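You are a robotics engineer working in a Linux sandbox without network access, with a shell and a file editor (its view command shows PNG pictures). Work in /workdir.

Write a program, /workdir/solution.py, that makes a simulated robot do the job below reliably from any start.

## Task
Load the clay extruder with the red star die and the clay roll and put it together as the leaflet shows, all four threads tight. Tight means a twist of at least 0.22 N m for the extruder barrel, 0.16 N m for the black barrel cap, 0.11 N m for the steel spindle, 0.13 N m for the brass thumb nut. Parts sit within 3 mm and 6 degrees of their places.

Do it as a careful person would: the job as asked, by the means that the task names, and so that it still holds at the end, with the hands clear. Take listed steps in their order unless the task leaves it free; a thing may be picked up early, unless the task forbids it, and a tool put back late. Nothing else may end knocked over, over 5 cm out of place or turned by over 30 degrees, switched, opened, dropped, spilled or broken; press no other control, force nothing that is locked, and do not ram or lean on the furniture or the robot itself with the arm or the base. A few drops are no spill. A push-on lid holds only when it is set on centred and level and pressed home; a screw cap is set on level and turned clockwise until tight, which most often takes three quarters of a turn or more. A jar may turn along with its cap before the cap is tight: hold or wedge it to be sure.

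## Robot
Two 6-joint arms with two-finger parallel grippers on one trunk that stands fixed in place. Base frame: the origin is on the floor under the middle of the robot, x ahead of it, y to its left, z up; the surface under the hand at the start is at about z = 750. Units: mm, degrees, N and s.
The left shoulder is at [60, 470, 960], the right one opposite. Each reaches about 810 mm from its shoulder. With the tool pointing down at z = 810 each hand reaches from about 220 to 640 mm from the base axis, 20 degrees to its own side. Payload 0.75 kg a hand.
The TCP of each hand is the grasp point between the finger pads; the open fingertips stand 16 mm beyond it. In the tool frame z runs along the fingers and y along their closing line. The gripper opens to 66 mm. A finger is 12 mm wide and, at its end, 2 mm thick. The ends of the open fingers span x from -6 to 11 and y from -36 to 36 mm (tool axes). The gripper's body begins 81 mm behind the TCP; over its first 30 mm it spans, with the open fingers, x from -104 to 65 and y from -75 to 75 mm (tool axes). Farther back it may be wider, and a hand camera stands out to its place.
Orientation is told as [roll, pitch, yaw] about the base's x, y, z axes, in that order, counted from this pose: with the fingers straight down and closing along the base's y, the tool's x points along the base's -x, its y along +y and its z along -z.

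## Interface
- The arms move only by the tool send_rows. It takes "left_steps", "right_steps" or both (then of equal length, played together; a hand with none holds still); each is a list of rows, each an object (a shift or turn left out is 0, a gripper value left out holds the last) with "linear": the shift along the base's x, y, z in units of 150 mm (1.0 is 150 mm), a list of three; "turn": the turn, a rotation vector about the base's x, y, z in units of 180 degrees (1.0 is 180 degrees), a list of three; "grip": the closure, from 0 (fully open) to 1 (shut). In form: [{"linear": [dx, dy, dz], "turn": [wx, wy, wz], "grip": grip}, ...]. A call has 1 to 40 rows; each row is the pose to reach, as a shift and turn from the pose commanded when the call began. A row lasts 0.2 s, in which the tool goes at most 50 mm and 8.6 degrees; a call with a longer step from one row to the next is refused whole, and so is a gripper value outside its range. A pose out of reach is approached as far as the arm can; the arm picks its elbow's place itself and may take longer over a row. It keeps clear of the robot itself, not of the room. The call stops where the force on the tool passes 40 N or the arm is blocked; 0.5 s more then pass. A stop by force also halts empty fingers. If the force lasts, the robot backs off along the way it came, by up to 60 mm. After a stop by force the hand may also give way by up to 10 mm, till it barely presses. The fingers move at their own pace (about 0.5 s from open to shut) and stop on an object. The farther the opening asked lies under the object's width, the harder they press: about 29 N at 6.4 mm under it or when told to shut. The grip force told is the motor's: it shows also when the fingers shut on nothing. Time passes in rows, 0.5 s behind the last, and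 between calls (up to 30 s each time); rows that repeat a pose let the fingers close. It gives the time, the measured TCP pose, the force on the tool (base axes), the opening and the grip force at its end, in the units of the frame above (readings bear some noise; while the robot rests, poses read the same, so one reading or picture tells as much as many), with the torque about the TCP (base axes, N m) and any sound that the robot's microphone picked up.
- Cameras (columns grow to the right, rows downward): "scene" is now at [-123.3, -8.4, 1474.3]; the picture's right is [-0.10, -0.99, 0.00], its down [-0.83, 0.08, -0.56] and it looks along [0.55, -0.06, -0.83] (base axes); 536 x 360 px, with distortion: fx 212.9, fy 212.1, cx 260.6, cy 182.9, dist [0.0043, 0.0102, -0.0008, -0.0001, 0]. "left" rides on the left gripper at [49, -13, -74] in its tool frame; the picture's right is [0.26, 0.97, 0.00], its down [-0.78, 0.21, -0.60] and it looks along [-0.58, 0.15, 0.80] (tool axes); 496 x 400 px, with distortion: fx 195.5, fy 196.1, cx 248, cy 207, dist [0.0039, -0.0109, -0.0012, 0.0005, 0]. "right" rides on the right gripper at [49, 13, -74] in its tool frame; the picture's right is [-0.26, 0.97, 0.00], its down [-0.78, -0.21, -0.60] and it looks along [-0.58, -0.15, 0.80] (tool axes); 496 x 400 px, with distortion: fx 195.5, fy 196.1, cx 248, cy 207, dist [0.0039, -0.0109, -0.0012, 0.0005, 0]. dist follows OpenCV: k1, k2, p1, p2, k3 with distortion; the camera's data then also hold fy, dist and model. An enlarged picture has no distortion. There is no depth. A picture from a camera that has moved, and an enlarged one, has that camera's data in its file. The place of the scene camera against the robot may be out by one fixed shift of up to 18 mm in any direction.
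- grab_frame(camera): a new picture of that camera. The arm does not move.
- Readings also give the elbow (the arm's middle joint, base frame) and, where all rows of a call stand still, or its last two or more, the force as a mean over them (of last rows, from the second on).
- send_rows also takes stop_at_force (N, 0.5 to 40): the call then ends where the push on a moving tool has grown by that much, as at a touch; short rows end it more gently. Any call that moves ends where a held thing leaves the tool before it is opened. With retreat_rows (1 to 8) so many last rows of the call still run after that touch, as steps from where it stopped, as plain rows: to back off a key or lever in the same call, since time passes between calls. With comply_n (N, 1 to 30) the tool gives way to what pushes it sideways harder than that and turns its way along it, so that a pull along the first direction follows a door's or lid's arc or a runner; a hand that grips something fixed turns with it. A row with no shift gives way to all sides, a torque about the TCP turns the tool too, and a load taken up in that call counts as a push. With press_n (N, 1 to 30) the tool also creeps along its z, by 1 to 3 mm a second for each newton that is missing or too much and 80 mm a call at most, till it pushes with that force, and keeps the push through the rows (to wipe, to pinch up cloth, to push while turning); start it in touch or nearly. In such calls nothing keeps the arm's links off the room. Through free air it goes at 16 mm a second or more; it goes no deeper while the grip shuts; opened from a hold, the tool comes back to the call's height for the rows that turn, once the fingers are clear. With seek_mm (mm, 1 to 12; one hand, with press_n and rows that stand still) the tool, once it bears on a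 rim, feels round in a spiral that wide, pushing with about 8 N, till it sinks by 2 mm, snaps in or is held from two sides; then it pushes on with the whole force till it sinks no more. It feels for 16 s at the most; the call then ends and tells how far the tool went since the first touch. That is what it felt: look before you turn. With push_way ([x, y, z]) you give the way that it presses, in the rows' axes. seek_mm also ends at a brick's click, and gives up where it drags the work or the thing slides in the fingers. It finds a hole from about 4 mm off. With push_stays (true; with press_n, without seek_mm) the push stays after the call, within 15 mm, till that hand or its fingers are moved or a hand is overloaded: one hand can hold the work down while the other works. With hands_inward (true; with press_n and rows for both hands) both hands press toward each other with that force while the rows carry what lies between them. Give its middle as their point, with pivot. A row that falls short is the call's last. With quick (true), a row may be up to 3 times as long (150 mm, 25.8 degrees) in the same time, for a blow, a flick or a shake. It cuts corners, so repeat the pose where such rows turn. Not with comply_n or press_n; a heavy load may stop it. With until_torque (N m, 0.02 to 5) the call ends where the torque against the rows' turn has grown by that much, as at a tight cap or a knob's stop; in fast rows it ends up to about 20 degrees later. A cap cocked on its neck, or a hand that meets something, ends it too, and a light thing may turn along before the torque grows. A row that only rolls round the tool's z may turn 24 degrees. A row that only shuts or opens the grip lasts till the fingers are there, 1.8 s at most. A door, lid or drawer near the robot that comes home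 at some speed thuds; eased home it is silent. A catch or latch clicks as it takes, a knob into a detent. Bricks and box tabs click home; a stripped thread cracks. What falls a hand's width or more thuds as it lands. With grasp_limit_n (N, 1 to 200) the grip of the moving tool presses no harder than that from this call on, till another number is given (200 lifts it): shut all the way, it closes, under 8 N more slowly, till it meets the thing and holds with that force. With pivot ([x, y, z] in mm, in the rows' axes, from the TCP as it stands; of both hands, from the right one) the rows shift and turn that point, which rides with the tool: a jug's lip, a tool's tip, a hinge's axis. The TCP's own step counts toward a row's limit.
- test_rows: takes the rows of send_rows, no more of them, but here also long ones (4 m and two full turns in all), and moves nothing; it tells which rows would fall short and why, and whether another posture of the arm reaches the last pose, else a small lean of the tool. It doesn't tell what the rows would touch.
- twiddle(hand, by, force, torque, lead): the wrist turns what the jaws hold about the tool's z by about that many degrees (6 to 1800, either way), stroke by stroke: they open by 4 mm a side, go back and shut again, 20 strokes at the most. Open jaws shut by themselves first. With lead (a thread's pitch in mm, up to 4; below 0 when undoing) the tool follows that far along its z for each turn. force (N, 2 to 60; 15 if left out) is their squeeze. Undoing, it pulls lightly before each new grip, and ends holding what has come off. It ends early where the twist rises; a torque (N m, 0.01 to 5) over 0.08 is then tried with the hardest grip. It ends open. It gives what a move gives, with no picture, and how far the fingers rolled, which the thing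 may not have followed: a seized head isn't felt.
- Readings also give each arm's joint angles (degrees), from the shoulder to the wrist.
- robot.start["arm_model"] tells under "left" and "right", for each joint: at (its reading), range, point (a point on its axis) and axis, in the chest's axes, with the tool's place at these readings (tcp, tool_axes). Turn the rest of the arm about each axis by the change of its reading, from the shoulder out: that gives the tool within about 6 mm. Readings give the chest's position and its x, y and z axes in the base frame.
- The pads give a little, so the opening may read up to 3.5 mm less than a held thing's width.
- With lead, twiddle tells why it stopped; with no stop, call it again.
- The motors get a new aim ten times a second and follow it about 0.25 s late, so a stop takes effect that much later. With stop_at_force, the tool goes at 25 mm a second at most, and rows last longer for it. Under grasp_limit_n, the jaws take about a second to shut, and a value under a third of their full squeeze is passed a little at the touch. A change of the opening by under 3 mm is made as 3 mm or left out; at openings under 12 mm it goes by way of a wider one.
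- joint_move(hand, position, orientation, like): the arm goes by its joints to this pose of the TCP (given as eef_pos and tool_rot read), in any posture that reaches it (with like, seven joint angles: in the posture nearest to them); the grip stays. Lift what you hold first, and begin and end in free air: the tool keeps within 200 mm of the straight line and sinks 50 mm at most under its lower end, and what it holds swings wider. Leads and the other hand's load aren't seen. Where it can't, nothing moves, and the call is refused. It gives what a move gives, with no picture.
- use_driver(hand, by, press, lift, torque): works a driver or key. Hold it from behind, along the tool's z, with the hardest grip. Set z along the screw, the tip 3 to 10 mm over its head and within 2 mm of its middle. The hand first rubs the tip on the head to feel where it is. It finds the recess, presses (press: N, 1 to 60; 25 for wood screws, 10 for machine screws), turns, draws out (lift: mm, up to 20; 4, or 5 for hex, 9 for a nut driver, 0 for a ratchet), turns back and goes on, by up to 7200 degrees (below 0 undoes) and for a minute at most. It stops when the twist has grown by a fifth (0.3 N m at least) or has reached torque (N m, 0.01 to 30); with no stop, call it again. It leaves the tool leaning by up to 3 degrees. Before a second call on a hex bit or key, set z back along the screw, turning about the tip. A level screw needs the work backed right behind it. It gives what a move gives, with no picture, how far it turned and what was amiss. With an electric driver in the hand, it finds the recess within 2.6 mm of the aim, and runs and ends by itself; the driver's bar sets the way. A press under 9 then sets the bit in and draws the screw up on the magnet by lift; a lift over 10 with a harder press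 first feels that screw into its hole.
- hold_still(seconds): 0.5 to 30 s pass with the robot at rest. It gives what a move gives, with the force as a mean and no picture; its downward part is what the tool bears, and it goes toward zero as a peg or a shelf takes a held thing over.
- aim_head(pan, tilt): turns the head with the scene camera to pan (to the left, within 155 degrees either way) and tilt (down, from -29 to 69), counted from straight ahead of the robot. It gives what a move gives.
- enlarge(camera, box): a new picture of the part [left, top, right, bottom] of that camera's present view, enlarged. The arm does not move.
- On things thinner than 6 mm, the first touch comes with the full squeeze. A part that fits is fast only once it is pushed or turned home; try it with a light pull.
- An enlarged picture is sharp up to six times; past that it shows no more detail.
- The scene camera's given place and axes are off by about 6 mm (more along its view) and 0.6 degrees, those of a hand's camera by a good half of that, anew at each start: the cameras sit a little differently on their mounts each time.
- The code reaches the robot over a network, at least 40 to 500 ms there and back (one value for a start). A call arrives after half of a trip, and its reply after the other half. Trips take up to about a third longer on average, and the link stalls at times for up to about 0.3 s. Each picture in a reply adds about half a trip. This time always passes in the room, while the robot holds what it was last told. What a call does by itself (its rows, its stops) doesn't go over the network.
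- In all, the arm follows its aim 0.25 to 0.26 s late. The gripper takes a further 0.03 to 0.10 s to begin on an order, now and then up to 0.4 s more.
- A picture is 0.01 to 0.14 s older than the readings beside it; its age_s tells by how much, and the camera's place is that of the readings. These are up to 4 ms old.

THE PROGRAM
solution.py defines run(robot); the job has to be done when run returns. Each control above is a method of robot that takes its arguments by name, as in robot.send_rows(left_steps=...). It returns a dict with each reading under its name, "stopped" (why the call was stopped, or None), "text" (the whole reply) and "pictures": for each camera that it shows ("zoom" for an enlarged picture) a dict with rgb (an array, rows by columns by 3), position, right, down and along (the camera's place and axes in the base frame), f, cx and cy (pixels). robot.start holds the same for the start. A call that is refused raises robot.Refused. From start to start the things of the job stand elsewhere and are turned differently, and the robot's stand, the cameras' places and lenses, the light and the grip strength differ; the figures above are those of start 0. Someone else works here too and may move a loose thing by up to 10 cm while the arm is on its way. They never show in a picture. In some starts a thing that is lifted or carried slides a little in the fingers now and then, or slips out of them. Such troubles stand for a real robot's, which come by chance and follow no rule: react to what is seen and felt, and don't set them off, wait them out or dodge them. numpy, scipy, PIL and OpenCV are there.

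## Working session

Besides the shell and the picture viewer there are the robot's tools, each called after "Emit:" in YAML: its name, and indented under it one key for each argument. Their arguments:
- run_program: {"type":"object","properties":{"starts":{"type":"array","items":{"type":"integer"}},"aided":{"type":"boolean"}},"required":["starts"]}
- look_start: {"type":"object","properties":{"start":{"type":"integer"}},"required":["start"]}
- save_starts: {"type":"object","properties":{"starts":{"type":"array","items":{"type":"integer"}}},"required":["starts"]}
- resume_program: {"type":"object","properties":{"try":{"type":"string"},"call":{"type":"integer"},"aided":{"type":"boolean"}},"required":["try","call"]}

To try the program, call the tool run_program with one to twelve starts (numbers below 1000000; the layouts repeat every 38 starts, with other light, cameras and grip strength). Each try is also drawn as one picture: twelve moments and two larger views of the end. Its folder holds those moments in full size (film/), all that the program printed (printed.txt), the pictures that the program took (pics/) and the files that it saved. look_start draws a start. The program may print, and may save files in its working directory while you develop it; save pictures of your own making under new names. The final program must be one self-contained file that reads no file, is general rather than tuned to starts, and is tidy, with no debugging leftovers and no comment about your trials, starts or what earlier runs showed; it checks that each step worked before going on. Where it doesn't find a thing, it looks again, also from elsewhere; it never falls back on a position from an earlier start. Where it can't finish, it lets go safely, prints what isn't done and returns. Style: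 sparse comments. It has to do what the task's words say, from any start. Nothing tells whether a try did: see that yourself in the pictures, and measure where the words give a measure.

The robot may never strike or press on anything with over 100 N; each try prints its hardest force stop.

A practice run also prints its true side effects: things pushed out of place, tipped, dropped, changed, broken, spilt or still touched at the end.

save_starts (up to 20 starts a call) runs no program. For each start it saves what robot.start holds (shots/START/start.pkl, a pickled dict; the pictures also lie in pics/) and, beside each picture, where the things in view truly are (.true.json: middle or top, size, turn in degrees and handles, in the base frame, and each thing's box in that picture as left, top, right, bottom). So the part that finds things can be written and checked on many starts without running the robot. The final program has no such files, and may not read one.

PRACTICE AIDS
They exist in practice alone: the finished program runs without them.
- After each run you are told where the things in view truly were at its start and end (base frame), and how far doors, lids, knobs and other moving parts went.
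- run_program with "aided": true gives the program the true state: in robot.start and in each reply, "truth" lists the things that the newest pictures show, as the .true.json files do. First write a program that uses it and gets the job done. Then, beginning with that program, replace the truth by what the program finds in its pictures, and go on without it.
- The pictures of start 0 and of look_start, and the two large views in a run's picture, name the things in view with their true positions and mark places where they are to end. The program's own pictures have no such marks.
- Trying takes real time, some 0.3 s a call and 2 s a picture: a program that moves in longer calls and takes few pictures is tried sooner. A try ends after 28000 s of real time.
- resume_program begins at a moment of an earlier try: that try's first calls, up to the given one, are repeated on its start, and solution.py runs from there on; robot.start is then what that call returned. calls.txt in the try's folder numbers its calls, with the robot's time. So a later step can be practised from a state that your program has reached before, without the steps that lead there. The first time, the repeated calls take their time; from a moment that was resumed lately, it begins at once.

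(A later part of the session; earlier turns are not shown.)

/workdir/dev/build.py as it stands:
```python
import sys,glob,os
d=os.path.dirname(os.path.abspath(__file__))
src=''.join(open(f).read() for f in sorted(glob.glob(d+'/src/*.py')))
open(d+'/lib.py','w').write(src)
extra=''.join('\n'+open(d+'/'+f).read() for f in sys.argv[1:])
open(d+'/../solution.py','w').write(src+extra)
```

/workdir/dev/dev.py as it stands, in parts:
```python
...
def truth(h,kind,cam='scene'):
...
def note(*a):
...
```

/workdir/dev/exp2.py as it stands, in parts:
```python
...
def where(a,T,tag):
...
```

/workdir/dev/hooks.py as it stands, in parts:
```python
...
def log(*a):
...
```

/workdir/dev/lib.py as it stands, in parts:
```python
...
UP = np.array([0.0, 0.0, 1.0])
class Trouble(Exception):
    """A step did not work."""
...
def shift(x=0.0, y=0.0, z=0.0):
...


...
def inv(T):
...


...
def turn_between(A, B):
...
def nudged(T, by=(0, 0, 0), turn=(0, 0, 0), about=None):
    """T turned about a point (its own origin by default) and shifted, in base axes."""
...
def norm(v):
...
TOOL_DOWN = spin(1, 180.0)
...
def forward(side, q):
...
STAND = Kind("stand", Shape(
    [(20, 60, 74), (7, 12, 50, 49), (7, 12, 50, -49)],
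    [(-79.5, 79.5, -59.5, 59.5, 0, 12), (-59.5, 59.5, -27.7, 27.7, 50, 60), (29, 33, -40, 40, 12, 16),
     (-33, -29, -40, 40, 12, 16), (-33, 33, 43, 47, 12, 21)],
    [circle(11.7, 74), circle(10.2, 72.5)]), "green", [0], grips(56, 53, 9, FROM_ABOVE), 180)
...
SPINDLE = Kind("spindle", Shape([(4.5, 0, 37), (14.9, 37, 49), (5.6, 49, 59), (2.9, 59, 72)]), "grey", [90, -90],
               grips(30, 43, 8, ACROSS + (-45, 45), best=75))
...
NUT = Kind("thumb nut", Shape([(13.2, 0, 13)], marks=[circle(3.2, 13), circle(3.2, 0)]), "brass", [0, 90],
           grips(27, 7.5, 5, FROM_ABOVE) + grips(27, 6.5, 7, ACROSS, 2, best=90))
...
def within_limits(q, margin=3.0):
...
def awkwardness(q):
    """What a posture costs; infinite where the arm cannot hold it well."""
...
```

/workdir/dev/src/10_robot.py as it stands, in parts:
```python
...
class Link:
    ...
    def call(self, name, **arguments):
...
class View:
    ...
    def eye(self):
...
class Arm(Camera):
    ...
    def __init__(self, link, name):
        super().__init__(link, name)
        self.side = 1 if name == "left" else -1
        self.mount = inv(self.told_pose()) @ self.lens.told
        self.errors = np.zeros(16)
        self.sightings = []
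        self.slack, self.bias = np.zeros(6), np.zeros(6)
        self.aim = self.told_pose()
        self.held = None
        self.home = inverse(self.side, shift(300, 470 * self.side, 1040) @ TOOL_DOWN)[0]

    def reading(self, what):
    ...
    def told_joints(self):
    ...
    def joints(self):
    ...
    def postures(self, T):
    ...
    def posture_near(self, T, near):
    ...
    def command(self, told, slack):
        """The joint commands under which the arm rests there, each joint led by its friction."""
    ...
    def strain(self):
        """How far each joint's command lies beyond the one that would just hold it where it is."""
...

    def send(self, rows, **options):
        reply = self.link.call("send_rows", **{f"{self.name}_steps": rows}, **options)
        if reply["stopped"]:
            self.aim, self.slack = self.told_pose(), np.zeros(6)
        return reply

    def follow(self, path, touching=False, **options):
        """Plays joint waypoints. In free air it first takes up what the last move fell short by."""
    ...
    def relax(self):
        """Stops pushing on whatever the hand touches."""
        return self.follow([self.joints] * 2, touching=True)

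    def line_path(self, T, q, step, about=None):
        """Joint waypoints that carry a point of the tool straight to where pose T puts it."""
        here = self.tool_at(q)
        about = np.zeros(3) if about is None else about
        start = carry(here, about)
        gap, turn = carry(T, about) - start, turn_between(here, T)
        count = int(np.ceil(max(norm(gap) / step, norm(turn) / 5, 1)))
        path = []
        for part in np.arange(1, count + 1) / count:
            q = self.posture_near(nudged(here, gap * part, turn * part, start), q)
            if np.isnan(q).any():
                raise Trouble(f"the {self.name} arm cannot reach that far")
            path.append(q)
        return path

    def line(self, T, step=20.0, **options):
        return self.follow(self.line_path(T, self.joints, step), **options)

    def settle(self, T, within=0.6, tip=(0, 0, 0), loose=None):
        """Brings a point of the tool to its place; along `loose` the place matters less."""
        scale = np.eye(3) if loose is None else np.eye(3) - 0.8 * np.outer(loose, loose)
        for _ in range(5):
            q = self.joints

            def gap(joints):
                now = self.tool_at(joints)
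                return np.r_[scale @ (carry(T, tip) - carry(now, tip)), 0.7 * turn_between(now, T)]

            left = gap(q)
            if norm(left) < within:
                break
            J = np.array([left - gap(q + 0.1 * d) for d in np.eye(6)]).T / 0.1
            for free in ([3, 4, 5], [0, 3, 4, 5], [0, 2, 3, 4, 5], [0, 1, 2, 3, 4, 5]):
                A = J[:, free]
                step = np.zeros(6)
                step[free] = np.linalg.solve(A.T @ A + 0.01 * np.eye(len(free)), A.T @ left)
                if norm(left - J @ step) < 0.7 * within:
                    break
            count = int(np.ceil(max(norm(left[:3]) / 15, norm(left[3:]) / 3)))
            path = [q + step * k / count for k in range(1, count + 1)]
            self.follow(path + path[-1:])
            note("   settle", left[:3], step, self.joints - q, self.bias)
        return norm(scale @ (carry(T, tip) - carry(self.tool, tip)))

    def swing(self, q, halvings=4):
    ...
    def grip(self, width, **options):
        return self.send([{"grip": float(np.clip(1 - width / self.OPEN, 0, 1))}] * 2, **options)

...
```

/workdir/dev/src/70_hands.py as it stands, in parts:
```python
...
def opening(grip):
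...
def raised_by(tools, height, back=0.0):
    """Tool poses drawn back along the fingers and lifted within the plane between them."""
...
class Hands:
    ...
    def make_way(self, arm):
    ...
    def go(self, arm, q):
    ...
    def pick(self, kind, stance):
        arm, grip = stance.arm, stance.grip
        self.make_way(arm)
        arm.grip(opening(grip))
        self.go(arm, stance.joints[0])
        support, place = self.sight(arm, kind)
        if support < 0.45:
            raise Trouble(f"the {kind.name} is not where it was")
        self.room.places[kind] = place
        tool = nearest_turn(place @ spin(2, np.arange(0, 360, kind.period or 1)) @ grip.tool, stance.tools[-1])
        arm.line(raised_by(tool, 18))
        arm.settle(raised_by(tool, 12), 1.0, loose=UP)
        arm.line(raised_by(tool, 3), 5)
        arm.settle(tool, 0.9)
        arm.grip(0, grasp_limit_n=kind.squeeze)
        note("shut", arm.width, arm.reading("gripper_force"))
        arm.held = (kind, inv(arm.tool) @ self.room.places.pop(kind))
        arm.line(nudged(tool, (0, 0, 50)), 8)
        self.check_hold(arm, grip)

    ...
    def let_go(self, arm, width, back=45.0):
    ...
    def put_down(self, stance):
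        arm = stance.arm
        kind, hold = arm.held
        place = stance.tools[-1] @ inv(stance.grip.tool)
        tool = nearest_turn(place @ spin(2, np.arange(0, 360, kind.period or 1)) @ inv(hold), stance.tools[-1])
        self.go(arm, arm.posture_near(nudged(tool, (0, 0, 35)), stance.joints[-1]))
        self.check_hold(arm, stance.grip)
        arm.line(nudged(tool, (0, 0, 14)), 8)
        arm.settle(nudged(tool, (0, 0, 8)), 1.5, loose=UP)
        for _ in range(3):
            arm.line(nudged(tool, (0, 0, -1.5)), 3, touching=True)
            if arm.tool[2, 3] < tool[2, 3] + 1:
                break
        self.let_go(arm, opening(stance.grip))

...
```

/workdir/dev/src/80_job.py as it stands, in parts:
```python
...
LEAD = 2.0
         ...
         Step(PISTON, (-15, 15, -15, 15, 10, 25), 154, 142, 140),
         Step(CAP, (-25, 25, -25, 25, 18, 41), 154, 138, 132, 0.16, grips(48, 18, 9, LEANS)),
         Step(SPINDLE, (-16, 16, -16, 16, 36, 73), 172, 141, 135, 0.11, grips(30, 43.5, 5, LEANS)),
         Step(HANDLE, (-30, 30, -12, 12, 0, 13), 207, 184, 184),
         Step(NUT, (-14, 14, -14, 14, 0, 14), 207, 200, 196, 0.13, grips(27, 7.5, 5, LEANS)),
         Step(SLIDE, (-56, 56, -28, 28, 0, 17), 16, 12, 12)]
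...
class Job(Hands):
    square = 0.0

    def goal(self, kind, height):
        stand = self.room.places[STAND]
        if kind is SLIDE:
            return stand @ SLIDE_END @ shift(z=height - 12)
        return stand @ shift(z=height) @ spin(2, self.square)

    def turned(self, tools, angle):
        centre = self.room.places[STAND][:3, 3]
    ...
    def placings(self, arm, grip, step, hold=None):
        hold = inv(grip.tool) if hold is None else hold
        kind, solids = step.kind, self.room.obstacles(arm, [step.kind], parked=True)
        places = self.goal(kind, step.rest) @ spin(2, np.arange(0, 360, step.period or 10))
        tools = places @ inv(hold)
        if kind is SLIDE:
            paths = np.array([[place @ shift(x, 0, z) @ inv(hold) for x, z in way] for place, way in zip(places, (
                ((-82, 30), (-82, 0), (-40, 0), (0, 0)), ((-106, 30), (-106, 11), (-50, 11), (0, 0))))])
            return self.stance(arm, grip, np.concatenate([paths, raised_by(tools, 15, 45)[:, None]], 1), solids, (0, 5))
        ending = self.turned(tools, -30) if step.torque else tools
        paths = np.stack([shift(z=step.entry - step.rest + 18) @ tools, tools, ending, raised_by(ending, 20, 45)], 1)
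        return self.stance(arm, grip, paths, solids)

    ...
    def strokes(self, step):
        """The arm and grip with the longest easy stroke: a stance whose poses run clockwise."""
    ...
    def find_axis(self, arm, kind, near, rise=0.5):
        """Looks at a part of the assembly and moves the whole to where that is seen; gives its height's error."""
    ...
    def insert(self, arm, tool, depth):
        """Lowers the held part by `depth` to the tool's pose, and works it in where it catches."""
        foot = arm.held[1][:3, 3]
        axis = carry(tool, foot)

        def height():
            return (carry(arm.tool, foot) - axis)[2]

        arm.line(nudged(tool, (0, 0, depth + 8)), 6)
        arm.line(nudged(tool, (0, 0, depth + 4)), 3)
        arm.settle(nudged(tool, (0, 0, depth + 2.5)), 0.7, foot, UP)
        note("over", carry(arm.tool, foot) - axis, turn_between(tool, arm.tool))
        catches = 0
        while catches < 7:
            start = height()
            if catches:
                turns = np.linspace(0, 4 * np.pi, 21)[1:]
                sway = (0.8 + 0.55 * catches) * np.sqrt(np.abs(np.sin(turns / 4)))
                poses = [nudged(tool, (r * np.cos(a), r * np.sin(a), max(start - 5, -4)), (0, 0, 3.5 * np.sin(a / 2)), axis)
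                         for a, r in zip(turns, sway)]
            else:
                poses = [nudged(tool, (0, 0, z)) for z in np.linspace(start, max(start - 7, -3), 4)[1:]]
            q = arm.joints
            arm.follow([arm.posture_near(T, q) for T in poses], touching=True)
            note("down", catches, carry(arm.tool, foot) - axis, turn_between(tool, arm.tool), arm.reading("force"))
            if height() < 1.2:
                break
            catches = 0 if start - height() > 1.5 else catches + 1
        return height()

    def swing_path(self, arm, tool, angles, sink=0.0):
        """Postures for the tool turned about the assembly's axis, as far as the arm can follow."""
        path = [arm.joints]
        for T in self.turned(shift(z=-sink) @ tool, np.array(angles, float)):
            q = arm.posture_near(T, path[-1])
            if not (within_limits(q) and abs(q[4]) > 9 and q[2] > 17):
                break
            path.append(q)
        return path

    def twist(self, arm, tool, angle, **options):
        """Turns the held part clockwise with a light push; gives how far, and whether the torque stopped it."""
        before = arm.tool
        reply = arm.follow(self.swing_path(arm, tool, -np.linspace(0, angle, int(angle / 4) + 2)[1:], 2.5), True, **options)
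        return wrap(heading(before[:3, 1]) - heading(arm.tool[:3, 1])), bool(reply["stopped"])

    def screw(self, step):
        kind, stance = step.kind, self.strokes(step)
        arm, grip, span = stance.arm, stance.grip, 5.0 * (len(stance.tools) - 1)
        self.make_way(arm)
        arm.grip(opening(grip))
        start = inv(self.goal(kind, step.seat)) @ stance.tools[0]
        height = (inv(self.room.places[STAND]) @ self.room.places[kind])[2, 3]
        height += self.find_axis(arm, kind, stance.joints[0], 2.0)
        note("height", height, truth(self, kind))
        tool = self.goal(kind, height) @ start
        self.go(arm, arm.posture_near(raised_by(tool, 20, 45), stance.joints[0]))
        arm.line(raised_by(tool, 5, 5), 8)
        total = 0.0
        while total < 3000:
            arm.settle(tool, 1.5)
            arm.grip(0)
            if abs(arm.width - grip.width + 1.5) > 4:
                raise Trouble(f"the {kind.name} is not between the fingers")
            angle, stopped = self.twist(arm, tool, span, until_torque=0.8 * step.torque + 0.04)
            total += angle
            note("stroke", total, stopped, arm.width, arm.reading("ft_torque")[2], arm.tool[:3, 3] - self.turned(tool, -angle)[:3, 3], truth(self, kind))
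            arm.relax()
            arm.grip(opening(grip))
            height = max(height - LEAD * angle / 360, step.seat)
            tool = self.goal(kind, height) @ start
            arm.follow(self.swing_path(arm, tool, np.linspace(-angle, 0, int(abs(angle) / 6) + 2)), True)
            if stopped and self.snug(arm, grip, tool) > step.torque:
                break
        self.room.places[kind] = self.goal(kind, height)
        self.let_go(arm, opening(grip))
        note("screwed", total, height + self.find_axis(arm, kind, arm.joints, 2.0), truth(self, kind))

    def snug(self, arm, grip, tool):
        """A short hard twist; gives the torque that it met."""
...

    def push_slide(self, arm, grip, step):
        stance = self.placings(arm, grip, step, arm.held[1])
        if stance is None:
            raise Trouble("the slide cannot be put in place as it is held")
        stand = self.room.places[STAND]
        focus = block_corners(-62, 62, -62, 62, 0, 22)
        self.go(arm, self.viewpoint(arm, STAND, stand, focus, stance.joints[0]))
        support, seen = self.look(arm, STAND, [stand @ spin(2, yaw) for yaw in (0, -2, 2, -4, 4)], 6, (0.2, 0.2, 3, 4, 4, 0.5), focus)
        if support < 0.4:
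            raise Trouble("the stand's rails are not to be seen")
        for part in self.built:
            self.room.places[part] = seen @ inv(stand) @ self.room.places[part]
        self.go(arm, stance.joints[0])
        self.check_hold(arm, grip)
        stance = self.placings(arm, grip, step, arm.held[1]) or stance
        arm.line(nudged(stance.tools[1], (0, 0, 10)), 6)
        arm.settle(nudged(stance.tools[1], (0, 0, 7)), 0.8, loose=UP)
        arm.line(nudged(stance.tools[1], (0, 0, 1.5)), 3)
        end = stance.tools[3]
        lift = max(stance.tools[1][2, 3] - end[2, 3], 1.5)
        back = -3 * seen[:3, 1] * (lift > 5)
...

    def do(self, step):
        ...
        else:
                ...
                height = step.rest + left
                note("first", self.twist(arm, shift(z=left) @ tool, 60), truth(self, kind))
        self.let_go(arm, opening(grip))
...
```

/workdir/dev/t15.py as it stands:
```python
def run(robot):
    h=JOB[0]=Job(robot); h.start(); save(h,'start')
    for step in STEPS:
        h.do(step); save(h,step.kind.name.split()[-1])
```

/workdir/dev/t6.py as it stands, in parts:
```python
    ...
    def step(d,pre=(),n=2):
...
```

```bash
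cd /workdir/dev; python3 - <<'EOF'
import re
p='src/10_robot.py'; s=open(p).read()
old=s[s.index('    def send(self, rows'):s.index('    def line_path(self')]
new='''    def follow(self, path, **options):
        """Plays joint waypoints; a plain number among them is an opening for the fingers."""
        at, slack, last = self.told_joints(), np.zeros(6), self.aim
        rows = []
        for q in path:
            if np.isscalar(q):
                rows += [(last, {"grip": float(np.clip(1 - q / self.OPEN, 0, 1))})] * 2
                continue
            q = q - self.errors[:6]
            moves = np.abs(q - at) > self.LEAST_STEP
            slack, at = np.where(moves, np.sign(q - at), slack), np.where(moves, q, at)
            T = forward(self.side, self.command(at, slack))
            gap, turn = T[:3, 3] - last[:3, 3], turn_between(last, T)
            count = int(max(norm(gap) / 45, norm(turn) / 8.4)) + 1
            rows += [(nudged(last, gap * k / count, turn * k / count), {}) for k in range(1, count + 1)]
            last, self.slack = T, slack
        for batch in np.array_split(np.arange(len(rows)), (len(rows) + 39) // 40):
            origin, self.aim = self.aim, rows[batch[-1]][0]
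            steps = [{"linear": list((T[:3, 3] - origin[:3, 3]) / 150), "turn": list(turn_between(origin, T) / 180), **grip}
                     for T, grip in (rows[k] for k in batch)]
            stopped = self.link.call("send_rows", **{f"{self.name}_steps": steps}, **options)["stopped"]
            if stopped:
                self.aim, self.slack = forward(self.side, self.command(self.told_joints(), 0)), np.zeros(6)
                raise Trouble(f"the {self.name} arm was {stopped}")

    def relax(self):
        """Stops pushing on whatever the hand touches."""
        self.follow([self.joints] * 2)

'''
s=s.replace(old,new)
s=s.replace('''    def line(self, T, step=20.0, **options):
        return self.follow(self.line_path(T, self.joints, step), **options)''','''    def line(self, T, step=20.0):
        self.follow(self.line_path(T, self.joints, step))''')
s=s.replace('''    def settle(self, T, within=0.6, tip=(0, 0, 0), loose=None):
        """Brings a point of the tool to its place; along `loose` the place matters less."""
        scale = np.eye(3) if loose is None else np.eye(3) - 0.8 * np.outer(loose, loose)
''','''    def settle(self, T, within, tip=(0, 0, 0), upright=0.2):
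        """Brings a point of the tool to its place by as few joints as will do; the height counts less."""
        scale = np.diag([1, 1, upright])
''')
s=s.replace('''            note("   settle", left[:3], step, self.joints - q, self.bias)
''','''            note("   settle", left[:3], step, self.joints - q, self.bias)
            self.bias = np.clip(self.bias + 0.3 * self.strain() * np.abs(self.slack), -0.8, 0.8)
''')
s=s.replace('''            self.bias = np.zeros(6)
            T = forward(self.side, self.command(told, slack)) @ TOOL_DOWN''','''            self.bias *= 0.7
            T = forward(self.side, self.command(told, slack)) @ TOOL_DOWN''')
s=s.replace('''        return self.send([{"grip": float(np.clip(1 - width / self.OPEN, 0, 1))}] * 2, **options)''','''        self.follow([width], **options)''')
open(p,'w').write(s)

p='src/70_hands.py'; s=open(p).read()
s=s.replace(', touching=True','').replace('1.0, loose=UP','1.2').replace('arm.settle(tool, 0.9)','arm.settle(tool, 1.0, upright=0.55)').replace('1.5, loose=UP','1.5')
open(p,'w').write(s)

p='src/80_job.py'; s=open(p).read()
s=s.replace(', touching=True','').replace('0.7, foot, UP','0.9, foot').replace('0.8, loose=UP','0.9')
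s=s.replace('154, 138, 132, 0.16','154, 149, 143, 0.16').replace('172, 141, 135, 0.11','183, 171, 165, 0.11').replace('207, 184, 184','237, 214, 214').replace('207, 200, 196','237, 232, 226')
old=s[s.index('    def twist(self'):s.index('    def push_slide')]
new='''    def screw(self, step):
        kind, stance = step.kind, self.strokes(step)
        arm, grip, span = stance.arm, stance.grip, 5.0 * (len(stance.tools) - 1)
        self.make_way(arm)
        arm.grip(opening(grip))
        start = inv(self.goal(kind, step.seat)) @ stance.tools[0]
        height = (inv(self.room.places[STAND]) @ self.room.places[kind])[2, 3]
        height += self.find_axis(arm, kind, stance.joints[0], 2.0)
        note("height", height, truth(self, kind))
        tool = self.goal(kind, height) @ start
        self.go(arm, arm.posture_near(raised_by(tool, 20, 45), stance.joints[0]))
        arm.line(raised_by(tool, 5, 5), 8)
        arm.settle(tool, 1.5, upright=0.6)
        angles = np.linspace(0, -span, int(span / 7.6) + 2)
        total, lift, back, torques = 0.0, 0.0, [], []
        while total < 1450:
            tool = self.goal(kind, height + lift) @ start
            returning = self.swing_path(arm, arm.joints, tool, angles[::-1]) if torques else [arm.joints]
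            turning = self.swing_path(arm, returning[-1], shift(z=-1.5) @ tool, angles)
            arm.follow([opening(grip)] + returning + returning[-1:] + [0] + turning + 2 * turning[-1:])
            if abs(arm.width - grip.width + 1.5) > 4:
                raise Trouble(f"the {kind.name} is not between the fingers")
            total += span
            height = max(height - LEAD * span / 360, step.seat)
            off = (arm.tool - self.turned(self.goal(kind, height) @ start, -span))[:3, 3]
            lift = np.clip(lift - 0.4 * off[2], -5, 5)
            torques.append(arm.reading("ft_torque")[2])
            note("stroke", total, arm.width, arm.reading("ft_torque"), arm.reading("ft_torque") @ arm.tool[:3, 2], off, truth(self, kind) if len(torques) % 2 else "")
        self.room.places[kind] = self.goal(kind, height)
        self.let_go(arm, opening(grip))
        note("screwed", total, height + self.find_axis(arm, kind, arm.joints, 2.0), truth(self, kind))

'''
s=s.replace(old,new)
old=s[s.index('    def swing_path(self'):s.index('    def screw(self')]
new='''    def swing_path(self, arm, q, tool, angles):
        """Postures for the tool turned about the assembly's axis, as far as the arm can follow."""
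        path = []
        for T in self.turned(tool, np.array(angles, float)):
            q = arm.posture_near(T, q)
            if not (within_limits(q) and abs(q[4]) > 9 and q[2] > 17):
                break
            path.append(q)
        return path or [arm.joints]

'''
s=s.replace(old,new)
s=s.replace('''                note("first", self.twist(arm, shift(z=left) @ tool, 60), truth(self, kind))''','''                arm.follow(self.swing_path(arm, arm.joints, shift(z=left - 2.5) @ tool, np.arange(-5, -61, -5)))
                note("first", truth(self, kind))''')
open(p,'w').write(s)
EOF
grep -n "loose\|touching\|\.send(" src/*.py; python3 build.py hooks.py dev.py t15.py; python3 sim.py 6,2,11,16,7 20
```

```text
src/50_room.py:98:        """Postures by which the arm gets there without touching anything."""
src/70_hands.py:78:        """Finds all the loose things, and at first the stand and the leaflet too."""
src/70_hands.py:185:        """Finds a loose thing anew with the hand's camera."""
6 die:l-15(1,1) bar:l-90(1,1)Sl-28/120 rol:l-28(2,1) pis:l28(2,2) cap:r-28(2,2)Sl-40/120 spi:r-105(2,1)Sl-40/90 bar:r-52(4,2) nut:r-40(3,1)Sl-40/90 sli:l0(1)>r-40x-46(2,2) 5
2 die:l-40(2,1) bar:l-90(2,2)Sr-15/120 rol:l-40(2,2) pis:l-40(3,2) cap:r-15(1,1)Sr-28/120 spi:r-90(1,1)Sr-40/120 bar:r28(1,2) nut:r-28(2,1)Sr-40/90 sli:r-40x-46(3,2) 5
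11 die:r-40(2,1) bar:l90(1)>r75(2,1)Sr0/120 rol:r0(1,1) pis:l0(2)>r0(2,1) cap:r0(1,1)Sr0/120 spi:r-90(1,1)Sr0/120 bar:r0(2,1) nut:r0(1,1)Sr0/120 sli:r-40x-46(2,2) 21
16 die:l-40(2,1) bar:l-90(2,2)Sl-40/50 rol:l-40(2,2) pis:l-40(3,2) cap:r0(1)>l-40(2,2)Sl-90/70 spi:!!neither hand can take  bar:r0(2)>l-52(4,2) nut:r0(1)>l-52(3,2)Sl-52/50 sli:l-40x-46(2,2) 17
7 die:l-28(2,1) bar:l-90(2,2)Sr-15/120 rol:l-40(2,1) pis:l28(2,2) cap:r-15(1,1)Sr-40/120 spi:r-105(2,1)Sr-40/120 bar:r28(1,2) nut:r-28(3,1)Sr-40/90 sli:!!neither hand can put t 5
```

Emit:
run_program:
  starts: [6,2,11]
  aided: true

```text
start 6: the program crashed; ended at 625 s after 404 calls; force stops 0; side effects: ex cap is still touched; picture: runs/031_start6/film.png
truly, at the start (base frame, mm): extruder stand middle [500.0, 30.0, 797.0], turned -90.0 degrees; red star die middle [555.0, 256.0, 769.0], turned 133.0 degrees; red clay roll middle [527.0, 339.0, 788.0], turned 54.0 degrees; brass piston middle [425.0, 150.0, 772.0], turned 0.0 degrees; orange handle bar middle [365.0, -136.0, 766.0], turned 69.0 degrees; white catch slide middle [323.0, 93.0, 768.0], turned 59.0 degrees; extruder barrel middle [506.0, 156.0, 783.0], turned 6.0 degrees; black barrel cap middle [564.0, -93.0, 780.0], turned -175.0 degrees; steel spindle middle [298.0, -268.0, 775.0], turned -19.0 degrees; brass thumb nut middle [598.0, -231.0, 766.0], turned -148.0 degrees; blue round die middle [345.0, 190.0, 769.0], turned -90.0 degrees; extruder ware board middle [440.0, 30.0, 763.0], turned -90.0 degrees; yellow square die middle [345.0, 340.0, 769.0], turned -90.0 degrees; extruder leaflet middle [711.0, 33.0, 883.0], turned -91.0 degrees
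truly, at the end (base frame, mm): extruder stand middle [473.0, 34.0, 798.0], turned -110.0 degrees; red star die middle [474.0, 33.0, 836.0], turned 91.0 degrees; red clay roll middle [474.0, 33.0, 873.0], turned 103.0 degrees; brass piston middle [474.0, 33.0, 913.0], turned 109.0 degrees; orange handle bar middle [365.0, -136.0, 766.0], turned 69.0 degrees; white catch slide middle [323.0, 93.0, 768.0], turned 59.0 degrees; extruder barrel middle [474.0, 34.0, 869.0], turned 109.0 degrees; black barrel cap middle [475.0, 33.0, 923.0], turned 137.0 degrees; steel spindle middle [298.0, -266.0, 775.0], turned 68.0 degrees; brass thumb nut middle [598.0, -231.0, 766.0], turned -148.0 degrees; extruder ware board middle [440.0, 30.0, 763.0], turned -90.0 degrees; extruder leaflet middle [711.0, 33.0, 883.0], turned -91.0 degrees; blue round die middle [345.0, 190.0, 769.0], turned -90.0 degrees; yellow square die middle [345.0, 340.0, 769.0], turned -90.0 degrees
Traceback (most recent call last):
  File "solution.py", line 1807, in run
    h.do(step); save(h,step.kind.name.split()[-1])
    ~~~~^^^^^^
  File "solution.py", line 1711, in do
    self.screw(step)
    ~~~~~~~~~~^^^^^^
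  File "solution.py", line 1645, in screw
    raise Trouble(f"the {kind.name} is not between the fingers")
<run_path>.Trouble: the barrel cap is not between the fingers

start 2: the program crashed; ended at 197 s after 161 calls; force stops 0; side effects: ex barrel is still touched; picture: runs/031_start2/film.png
truly, at the start (base frame, mm): extruder stand middle [500.0, -70.0, 797.0], turned -90.0 degrees; red star die middle [494.0, 162.0, 769.0], turned 94.0 degrees; red clay roll middle [562.0, 145.0, 788.0], turned 17.0 degrees; brass piston middle [417.0, 236.0, 772.0], turned 147.0 degrees; orange handle bar middle [411.0, -317.0, 766.0], turned -142.0 degrees; white catch slide middle [345.0, -70.0, 768.0], turned 0.0 degrees; extruder barrel middle [484.0, 59.0, 783.0], turned -123.0 degrees; black barrel cap middle [508.0, -387.0, 780.0], turned 11.0 degrees; steel spindle middle [289.0, -181.0, 775.0], turned 139.0 degrees; brass thumb nut middle [270.0, -10.0, 762.0], turned 107.0 degrees; blue round die middle [345.0, 90.0, 769.0], turned -90.0 degrees; extruder ware board middle [440.0, -70.0, 763.0], turned -90.0 degrees; yellow square die middle [345.0, 240.0, 769.0], turned -90.0 degrees; extruder leaflet middle [736.0, -43.0, 883.0], turned -92.0 degrees
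truly, at the end (base frame, mm): extruder stand middle [500.0, -70.0, 797.0], turned -90.0 degrees; red star die middle [500.0, -70.0, 835.0], turned 163.0 degrees; red clay roll middle [562.0, 145.0, 788.0], turned 17.0 degrees; brass piston middle [417.0, 236.0, 772.0], turned 147.0 degrees; orange handle bar middle [411.0, -317.0, 766.0], turned -142.0 degrees; white catch slide middle [345.0, -70.0, 768.0], turned 0.0 degrees; extruder barrel middle [486.0, 59.0, 831.0], turned -69.0 degrees; black barrel cap middle [508.0, -387.0, 780.0], turned 11.0 degrees; steel spindle middle [290.0, -178.0, 775.0], turned 54.0 degrees; brass thumb nut middle [270.0, -10.0, 762.0], turned 107.0 degrees; extruder ware board middle [440.0, -70.0, 763.0], turned -90.0 degrees; blue round die middle [345.0, 90.0, 769.0], turned -90.0 degrees; yellow square die middle [345.0, 240.0, 769.0], turned -90.0 degrees; extruder leaflet middle [736.0, -43.0, 883.0], turned -92.0 degrees
Traceback (most recent call last):
  File "solution.py", line 1807, in run
    h.do(step); save(h,step.kind.name.split()[-1])
    ~~~~^^^^^^
  File "solution.py", line 1698, in do
    tool = self.bring(arm, grip, step)
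  File "solution.py", line 1576, in bring
    raise Trouble(f"the {step.kind.name} cannot be put in place as it is held")
<run_path>.Trouble: the barrel cannot be put in place as it is held

start 11: the program crashed; ended at 831 s after 489 calls; force stops 0; side effects: ex cap is still touched; picture: runs/031_start11/film.png
truly, at the start (base frame, mm): extruder stand middle [442.0, -337.0, 797.0], turned -169.0 degrees; red star die middle [458.0, 114.0, 769.0], turned 125.0 degrees; red clay roll middle [274.0, -90.0, 788.0], turned 94.0 degrees; brass piston middle [405.0, 185.0, 772.0], turned -35.0 degrees; orange handle bar middle [312.0, -177.0, 766.0], turned -77.0 degrees; white catch slide middle [344.0, 45.0, 768.0], turned -152.0 degrees; extruder barrel middle [545.0, 257.0, 783.0], turned 90.0 degrees; black barrel cap middle [485.0, -217.0, 780.0], turned -106.0 degrees; steel spindle middle [375.0, -151.0, 775.0], turned 139.0 degrees; brass thumb nut middle [376.0, -222.0, 766.0], turned -6.0 degrees; blue round die middle [331.0, 138.0, 769.0], turned -89.0 degrees; extruder ware board middle [428.0, -21.0, 763.0], turned -89.0 degrees; yellow square die middle [330.0, 288.0, 769.0], turned -89.0 degrees; extruder leaflet middle [727.0, 17.0, 883.0], turned -95.0 degrees
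truly, at the end (base frame, mm): extruder stand middle [444.0, -332.0, 797.0], turned -172.0 degrees; red star die middle [444.0, -332.0, 835.0], turned -158.0 degrees; red clay roll middle [444.0, -332.0, 872.0], turned 52.0 degrees; brass piston middle [445.0, -332.0, 912.0], turned -87.0 degrees; orange handle bar middle [313.0, -177.0, 766.0], turned -77.0 degrees; white catch slide middle [345.0, 45.0, 768.0], turned -152.0 degrees; extruder barrel middle [444.0, -332.0, 868.0], turned -21.0 degrees; black barrel cap middle [444.0, -332.0, 923.0], turned -116.0 degrees; steel spindle middle [375.0, -155.0, 775.0], turned -135.0 degrees; brass thumb nut middle [376.0, -222.0, 766.0], turned -6.0 degrees; yellow square die middle [330.0, 288.0, 769.0], turned -89.0 degrees; extruder ware board middle [428.0, -21.0, 763.0], turned -89.0 degrees; blue round die middle [332.0, 138.0, 769.0], turned -89.0 degrees
Traceback (most recent call last):
  File "solution.py", line 1807, in run
    h.do(step); save(h,step.kind.name.split()[-1])
    ~~~~^^^^^^
  File "solution.py", line 1711, in do
    self.screw(step)
    ~~~~~~~~~~^^^^^^
  File "solution.py", line 1645, in screw
    raise Trouble(f"the {kind.name} is not between the fingers")
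<run_path>.Trouble: the barrel cap is not between the fingers
```

```bash
cd /workdir/runs; ls -d 03*; for d in 031* 032* 033*; do stat -c '%n %w %y' $d/log.txt; done
```

```text
030_start6
031_start11
031_start2
031_start6
031_start11/log.txt 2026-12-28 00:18:34.217018782 +0000 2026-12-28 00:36:22.133057813 +0000
031_start2/log.txt 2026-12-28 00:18:31.601018686 +0000 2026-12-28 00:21:44.991670028 +0000
031_start6/log.txt 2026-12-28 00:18:34.123031055 +0000 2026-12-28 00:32:08.885048557 +0000stat: cannot statx '032*/log.txt': No such file or directory
stat: cannot statx '033*/log.txt': No such file or directory
```

```bash
cd /workdir/dev; cat > last.sh <<'EOF'
#!/bin/bash
# last.sh RUNPREFIX [grep pattern] ; prints a compact log
cd /workdir/runs; d=$(ls -d ${1:-[0-9]}* | tail -1); echo $d; grep -E "${2:-.}" $d/log.txt | grep -vE "${X:-settle|cal (left|right)|down 0}" | sed 's/ \+/ /g; s/\[ /[/g; s/ \]/]/g' | cut -c1-${W:-170} | tail -n +${F:-1} | tail -${N:-150}
EOF
./last.sh 031_start6 "stroke|height|screwed|#|first"; ./last.sh 031_start11 "stroke|height|screwed|#|first"; N=8 ./last.sh 031_start2
```

```text
031_start6
176|223 first T(0,0) z68-160 yaw85 tilt0
180|227 strokes left -28 3.94 120 [54.53 56.2 44.64 -27.66 70.46 76.11] [37.8 55.88 45.27 27.63 69.89 -75.66]
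187|235 height 69.18 T(0,0) z68-160 yaw85 tilt0
194|247 stroke 120.0 51.1 [0.07 -0.18 0.17] -0.08 [1.26 1.68 0.88] T(0,0) z67-160 yaw-35 tilt0
196|258 stroke 240.0 51.1 [-0.24 -0.37 0.17] 0.05 [0.64 1.69 -1.95] 
199|268 stroke 360.0 51.1 [-0.09 -0.43 0.09] 0.12 [0.96 2.09 -1.27] T(0,0) z66-158 yaw86 tilt0
201|278 stroke 480.0 51.1 [-0.07 -0.41 0.11] 0.1 [0.65 1.69 0.29] 
204|288 stroke 600.0 51.1 [-0.17 -0.41 0.18] 0.04 [0.34 0.31 0.16] T(0,0) z64-157 yaw-153 tilt0
206|299 stroke 720.0 51.1 [-0.09 -0.27 0.22] -0.06 [0.44 1.48 0.62] 
209|310 stroke 840.0 51.1 [-0.06 -0.42 0.18] 0.04 [0.54 1.99 -0.11] T(0,0) z63-156 yaw-33 tilt0
211|321 stroke 960.0 51.1 [0.14 -0.26 0.12] -0.01 [0.54 1.79 -0.94] 
214|331 stroke 1080.0 50.8 [-0.1 -0.37 0.53] -0.29 [0.23 0.51 -0.38] T(0,0) z62-155 yaw137 tilt0
216|341 stroke 1200.0 51.1 [-0.24 -0.24 0.43] -0.24 [0.44 2.09 0.] 
219|352 stroke 1320.0 51.1 [0.03 -0.1 0.37] -0.29 [0.22 1.68 -0.09] T(0,0) z62-155 yaw136 tilt0
221|362 stroke 1440.0 51.1 [-0.04 -0.24 0.42] -0.26 [0.33 1.5 -0.89] 
224|373 stroke 1560.0 51.1 [-0.05 -0.28 0.46] -0.28 [0.14 1.4 0.01] T(0,0) z62-155 yaw135 tilt0
232|380 screwed 1560.0 63.62 T(0,0) z62-155 yaw135 tilt0
366|508 first T(0,0) z148-188 yaw114 tilt0
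370|512 strokes left -40 4.27 120 [57.71 49.3 46.17 -39.43 74.17 79.5] [34.43 48.99 46.75 39.42 73.66 -79.31]
376|520 height 149.01 T(0,0) z148-188 yaw114 tilt0
382|531 stroke 120.0 46.8 [0.11 -0.04 0.16] -0.12 [0.06 0.09 4.2] T(0,0) z148-188 yaw-6 tilt0
384|542 stroke 240.0 46.8 [-0.09 -0.3 0.2] 0.05 [0.14 0.41 -3.4] 
387|552 stroke 360.0 46.4 [-0.14 -0.35 0.2] 0.08 [0.46 1.4 -2.73] T(0,0) z146-186 yaw115 tilt0
389|563 stroke 480.0 46.4 [0. -0.19 0.19] -0.03 [0.25 0.7 -1.57] 
392|573 stroke 600.0 47.2 [-0.27 -0.4 0.11] 0.21 [0.47 1.31 -0.79] T(0,0) z145-185 yaw-124 tilt0
394|584 stroke 720.0 46.4 [-0.09 -0.28 0.2] 0.03 [0.25 0.9 -1.04] 
397|594 stroke 840.0 46.4 [-0.34 -0.42 0.2] 0.16 [0.26 0.91 0.24] T(0,0) z144-184 yaw-3 tilt0
399|604 stroke 960.0 47.2 [0.02 -0.26 0.18] 0.02 [0.05 0.91 -0.3] 
402|615 stroke 1080.0 46.4 [-0.13 -0.34 0.97] -0.51 [-0.39 -1.69 0.47] T(0,0) z143-183 yaw157 tilt0
031_start11
218|318 first T(0,0) z68-160 yaw-61 tilt0
222|323 strokes right 0 2.78 120 [20.23 19.31 107.27 0.07 53.46 -60.82] [20.23 19.31 107.27 0.07 53.46 59.18]
229|331 height 68.28 T(0,0) z68-160 yaw-61 tilt0
234|343 stroke 120.0 51.1 [-0.07 -0.01 0.14] -0.14 [0.81 -0.65 -0.27] T(0,0) z67-160 yaw179 tilt0
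236|354 stroke 240.0 51.1 [0.16 0. 0.14] -0.14 [0.32 -0.15 0.31] 
239|365 stroke 360.0 51.4 [0.24 0.02 0.09] -0.09 [-0.47 -0.21 -0.76] T(0,0) z66-158 yaw-60 tilt0
241|376 stroke 480.0 51.1 [0.02 0.21 0.1] -0.1 [-0.69 -0.08 0.75] 
244|387 stroke 600.0 51.1 [-0.06 0.36 0.07] -0.07 [-0.46 -0.34 -0.46] T(0,0) z64-157 yaw61 tilt0
246|398 stroke 720.0 51.4 [0.21 -0.13 0.1] -0.1 [-0.57 -0.19 0.28] 
249|408 stroke 840.0 51.1 [-0.04 0.13 0.18] -0.18 [-0.37 -0.4 0.05] T(0,0) z63-156 yaw-178 tilt0
251|419 stroke 960.0 51.1 [0.16 0.01 0.12] -0.12 [-0.46 -0.21 0.32] 
254|431 stroke 1080.0 51.1 [-0.08 0.05 0.74] -0.74 [-0.08 -0.38 0.06] T(0,0) z62-155 yaw-8 tilt0
256|442 stroke 1200.0 50.3 [-0.25 0.25 0.34] -0.34 [-6.19 4.33 -0.5] 
259|452 stroke 1320.0 50.3 [-0.25 0.32 0.31] -0.31 [-5.99 4.18 -0.83] T(0,0) z62-155 yaw-10 tilt0
261|464 stroke 1440.0 51.1 [-0.12 0.3 0.54] -0.54 [-0.38 -0.17 0.06] 
264|475 stroke 1560.0 51.1 [-0.14 0.01 0.73] -0.73 [0.02 -0.74 -0.42] T(0,0) z62-155 yaw-10 tilt0
272|484 screwed 1560.0 62.38 T(0,0) z62-155 yaw-11 tilt0
450|699 first T(0,0) z148-188 yaw-165 tilt0
454|705 strokes right 0 2.7 120 [20.26 11.47 100.78 0.06 67.79 -60.77] [20.26 11.47 100.78 0.06 67.79 59.23]
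459|710 height 147.79 T(0,0) z148-188 yaw-165 tilt0
465|722 stroke 120.0 46.6 [-0.4 0.12 0.12] -0.12 [0.31 -1.25 0.96] T(0,0) z148-188 yaw76 tilt0
467|733 stroke 240.0 46.6 [0.29 -0.28 0.12] -0.12 [0.23 -1.09 -1.87] 
470|744 stroke 360.0 47.0 [0.29 -0.02 0.13] -0.13 [0.03 -0.69 -0.79] T(0,0) z146-186 yaw-164 tilt0
472|754 stroke 480.0 46.6 [0.16 -0.17 0.12] -0.12 [0.04 -0.88 -0.62] 
475|765 stroke 600.0 46.6 [0.05 0.04 0.1] -0.1 [-0.16 -0.78 0.33] T(0,0) z145-185 yaw-43 tilt0
477|776 stroke 720.0 47.0 [0.11 0.04 0.09] -0.09 [-0.16 -0.7 -0.3] 
480|786 stroke 840.0 46.6 [0.26 -0.2 0.15] -0.15 [0.04 -1. -0.62] T(0,0) z144-184 yaw78 tilt0
482|797 stroke 960.0 46.6 [0. 0.1 0.14] -0.14 [-0.06 -0.92 -0.42] 
485|808 stroke 1080.0 45.1 [0.02 0.1 0.51] -0.51 [-6.8 4.43 -0.03] T(0,0) z143-183 yaw-111 tilt0
487|820 stroke 1200.0 43.3 [-0.15 0.29 0.46] -0.46 [-9.1 6.98 -1.07] 
031_start2
134|171 placed T(0,0) z66-84 yaw163 tilt0
134|171 SAVED die
survey sli0.76 bar0.68 die0.96 die0.99 rol0.96 cap0.77 bar0.92 nut0.89 pis0.80 spi0.83
143|174 plan barrel 6.43 2.79 left -90 [0. 0. 72.] None
147|182 look v7 barrel 0.75 [-0.5 -0.1 -1.] [0.2 0.1 0.3]
157|192 shut 35.5 20.9
161|197 look v8 barrel 0.79 [0.1 -0.1 0.2] [0.1 -0.6 -0.2]
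161|197 hold 35.5 [-0.39 0.78 0.57] [14.78 0.62 -0.55]
```

```bash
cd /workdir/dev; python3 - <<'EOF'
p='src/80_job.py'; s=open(p).read()
old=s[s.index('        angles = np.linspace(0, -span'):s.index('        self.room.places[kind] = self.goal(kind, height)\n        self.let_go')]
new='''        angle, lift, free, met = 0.0, 0.0, [], []
        while len(met) < 8 and max(met, default=0) < 1.2 * step.torque + 0.04:
            if self.to_turn < -400:
                raise Trouble(f"the {kind.name} does not get tight")
            turn = min(self.to_turn - 25, span) if self.to_turn > 45 else 10.0
            path = []
            if angle == 0 or angle + turn > span or len(met) == 4:
                tool = self.goal(kind, height + lift) @ start
                path = self.swing_path(arm, arm.joints, tool, -angle, 0)
                path, angle = [opening(grip)] + path + path[-1:] + [0], 0.0
            turning = self.swing_path(arm, path[-2] if path else arm.joints, shift(z=-1.5) @ tool, -angle, -angle - turn)
            arm.follow(path + turning + 2 * turning[-1:])
            if abs(arm.width - grip.width + 1.5) > 4:
                raise Trouble(f"the {kind.name} is not between the fingers")
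            angle, self.to_turn = angle + turn, self.to_turn - turn
            height = max(height - LEAD * turn / 360, step.seat)
            off = (arm.tool - self.turned(self.goal(kind, height) @ start, -angle))[:3, 3]
            lift = np.clip(lift - 0.4 * off[2] * bool(path), -5, 5)
            torque = arm.reading("ft_torque")[2]
            if len(free) > 2 and torque - np.median(free) > 0.4 * step.torque + 0.03:
                met.append(torque - np.median(free))
            else:
                free.append(torque)
            note("stroke", self.to_turn, arm.width, arm.reading("ft_torque"), off, met[-1:], truth(self, kind) if kind in (SPINDLE, NUT) else "")
'''
s=s.replace(old,new)
s=s.replace('note("screwed", total, height','note("screwed", height')
s=s.replace('''    def swing_path(self, arm, q, tool, angles):''','''    def swing_path(self, arm, q, tool, first, last):''')
s=s.replace("self.turned(tool, np.array(angles, float))","self.turned(tool, np.linspace(first, last, int(abs(last - first) / 7.6) + 2)[1:])")
s=s.replace('''                arm.follow(self.swing_path(arm, arm.joints, shift(z=left - 2.5) @ tool, np.arange(-5, -61, -5)))
''','''                before = arm.tool
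                arm.follow(self.swing_path(arm, arm.joints, shift(z=left - 2) @ tool, 0, -75))
                self.to_turn = 360 * (step.rest - step.seat) / LEAD + turn_between(before, arm.tool)[2]
''')
s=s.replace('''        ending = self.turned(tools, -30) if step.torque else tools
        paths = np.stack([shift(z=step.entry - step.rest + 18) @ tools, tools, ending, raised_by(ending, 20, 45)], 1)
        return self.stance(arm, grip, paths, solids)''','''        paths = np.stack([shift(z=step.entry - step.rest + 18) @ tools, tools, raised_by(tools, 20, 45)], 1)
        twisting = awkwardness(arm.postures(self.turned(tools, -45))).min(-1) if step.torque else 0.0
        return self.stance(arm, grip, paths, solids, 0.5 * np.minimum(twisting, 4))''')
s=s.replace("np.arange(0, 360, step.period or 10))","np.arange(0, 360, step.period or 6))")
s=s.replace("    square = 0.0\n","    square = to_turn = 0.0\n")
open(p,'w').write(s)
EOF
python3 build.py hooks.py dev.py t15.py; python3 sim.py 6,2,11,8,1 20
```

```text
6 die:l-15(1,1) bar:l-90(1,2)Sl-28/120 rol:l-28(2,1) pis:l28(2,2) cap:r-40(2,2)Sl-40/120 spi:r-90(1,2)Sl-40/90 bar:r-52(4,2) nut:r-40(3,2)Sl-40/90 sli:l0(1)>r-40x-46(2,2) 7
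2 die:l-40(2,1) bar:l-90(2,2)Sr-15/120 rol:l-40(2,2) pis:l-40(3,2) cap:r-15(1,2)Sr-28/120 spi:r-90(1,2)Sr-40/120 bar:r28(1,2) nut:r-28(2,2)Sr-40/90 sli:r-40x-46(3,2) 6
11 die:r-40(2,1) bar:l90(1)>r-90(1,1)Sr0/120 rol:r0(1,1) pis:l0(2)>r0(2,1) cap:r0(1,1)Sr0/120 spi:r-90(1,1)Sr0/120 bar:r0(2,1) nut:r0(1,1)Sr0/120 sli:r-40x-46(2,2) 23
8 die:l-15(1,1) bar:l-90(1,2)Sl-28/120 rol:l-28(2,1) pis:l28(2,2) cap:l-40(2,2)Sl-28/90 spi:r60(2,4)Sl-40/90 bar:r0(1)>l-40(3,1) nut:r0(1)>l-28(2,2)Sl-40/90 sli:r0(1)>l-40x-46(2,2) 17
1 die:l-40(2,1) bar:l-90(1,2)Sr-40/90 rol:r-40(2,1) pis:l-40(3,2) cap:r-40(2,2)Sr-40/70 spi:r-90(1,2)Sr-40/70 bar:r-40(3,2) nut:r-40(3,2)Sl-52/70 sli:l-52x-46(3,2) 5
```

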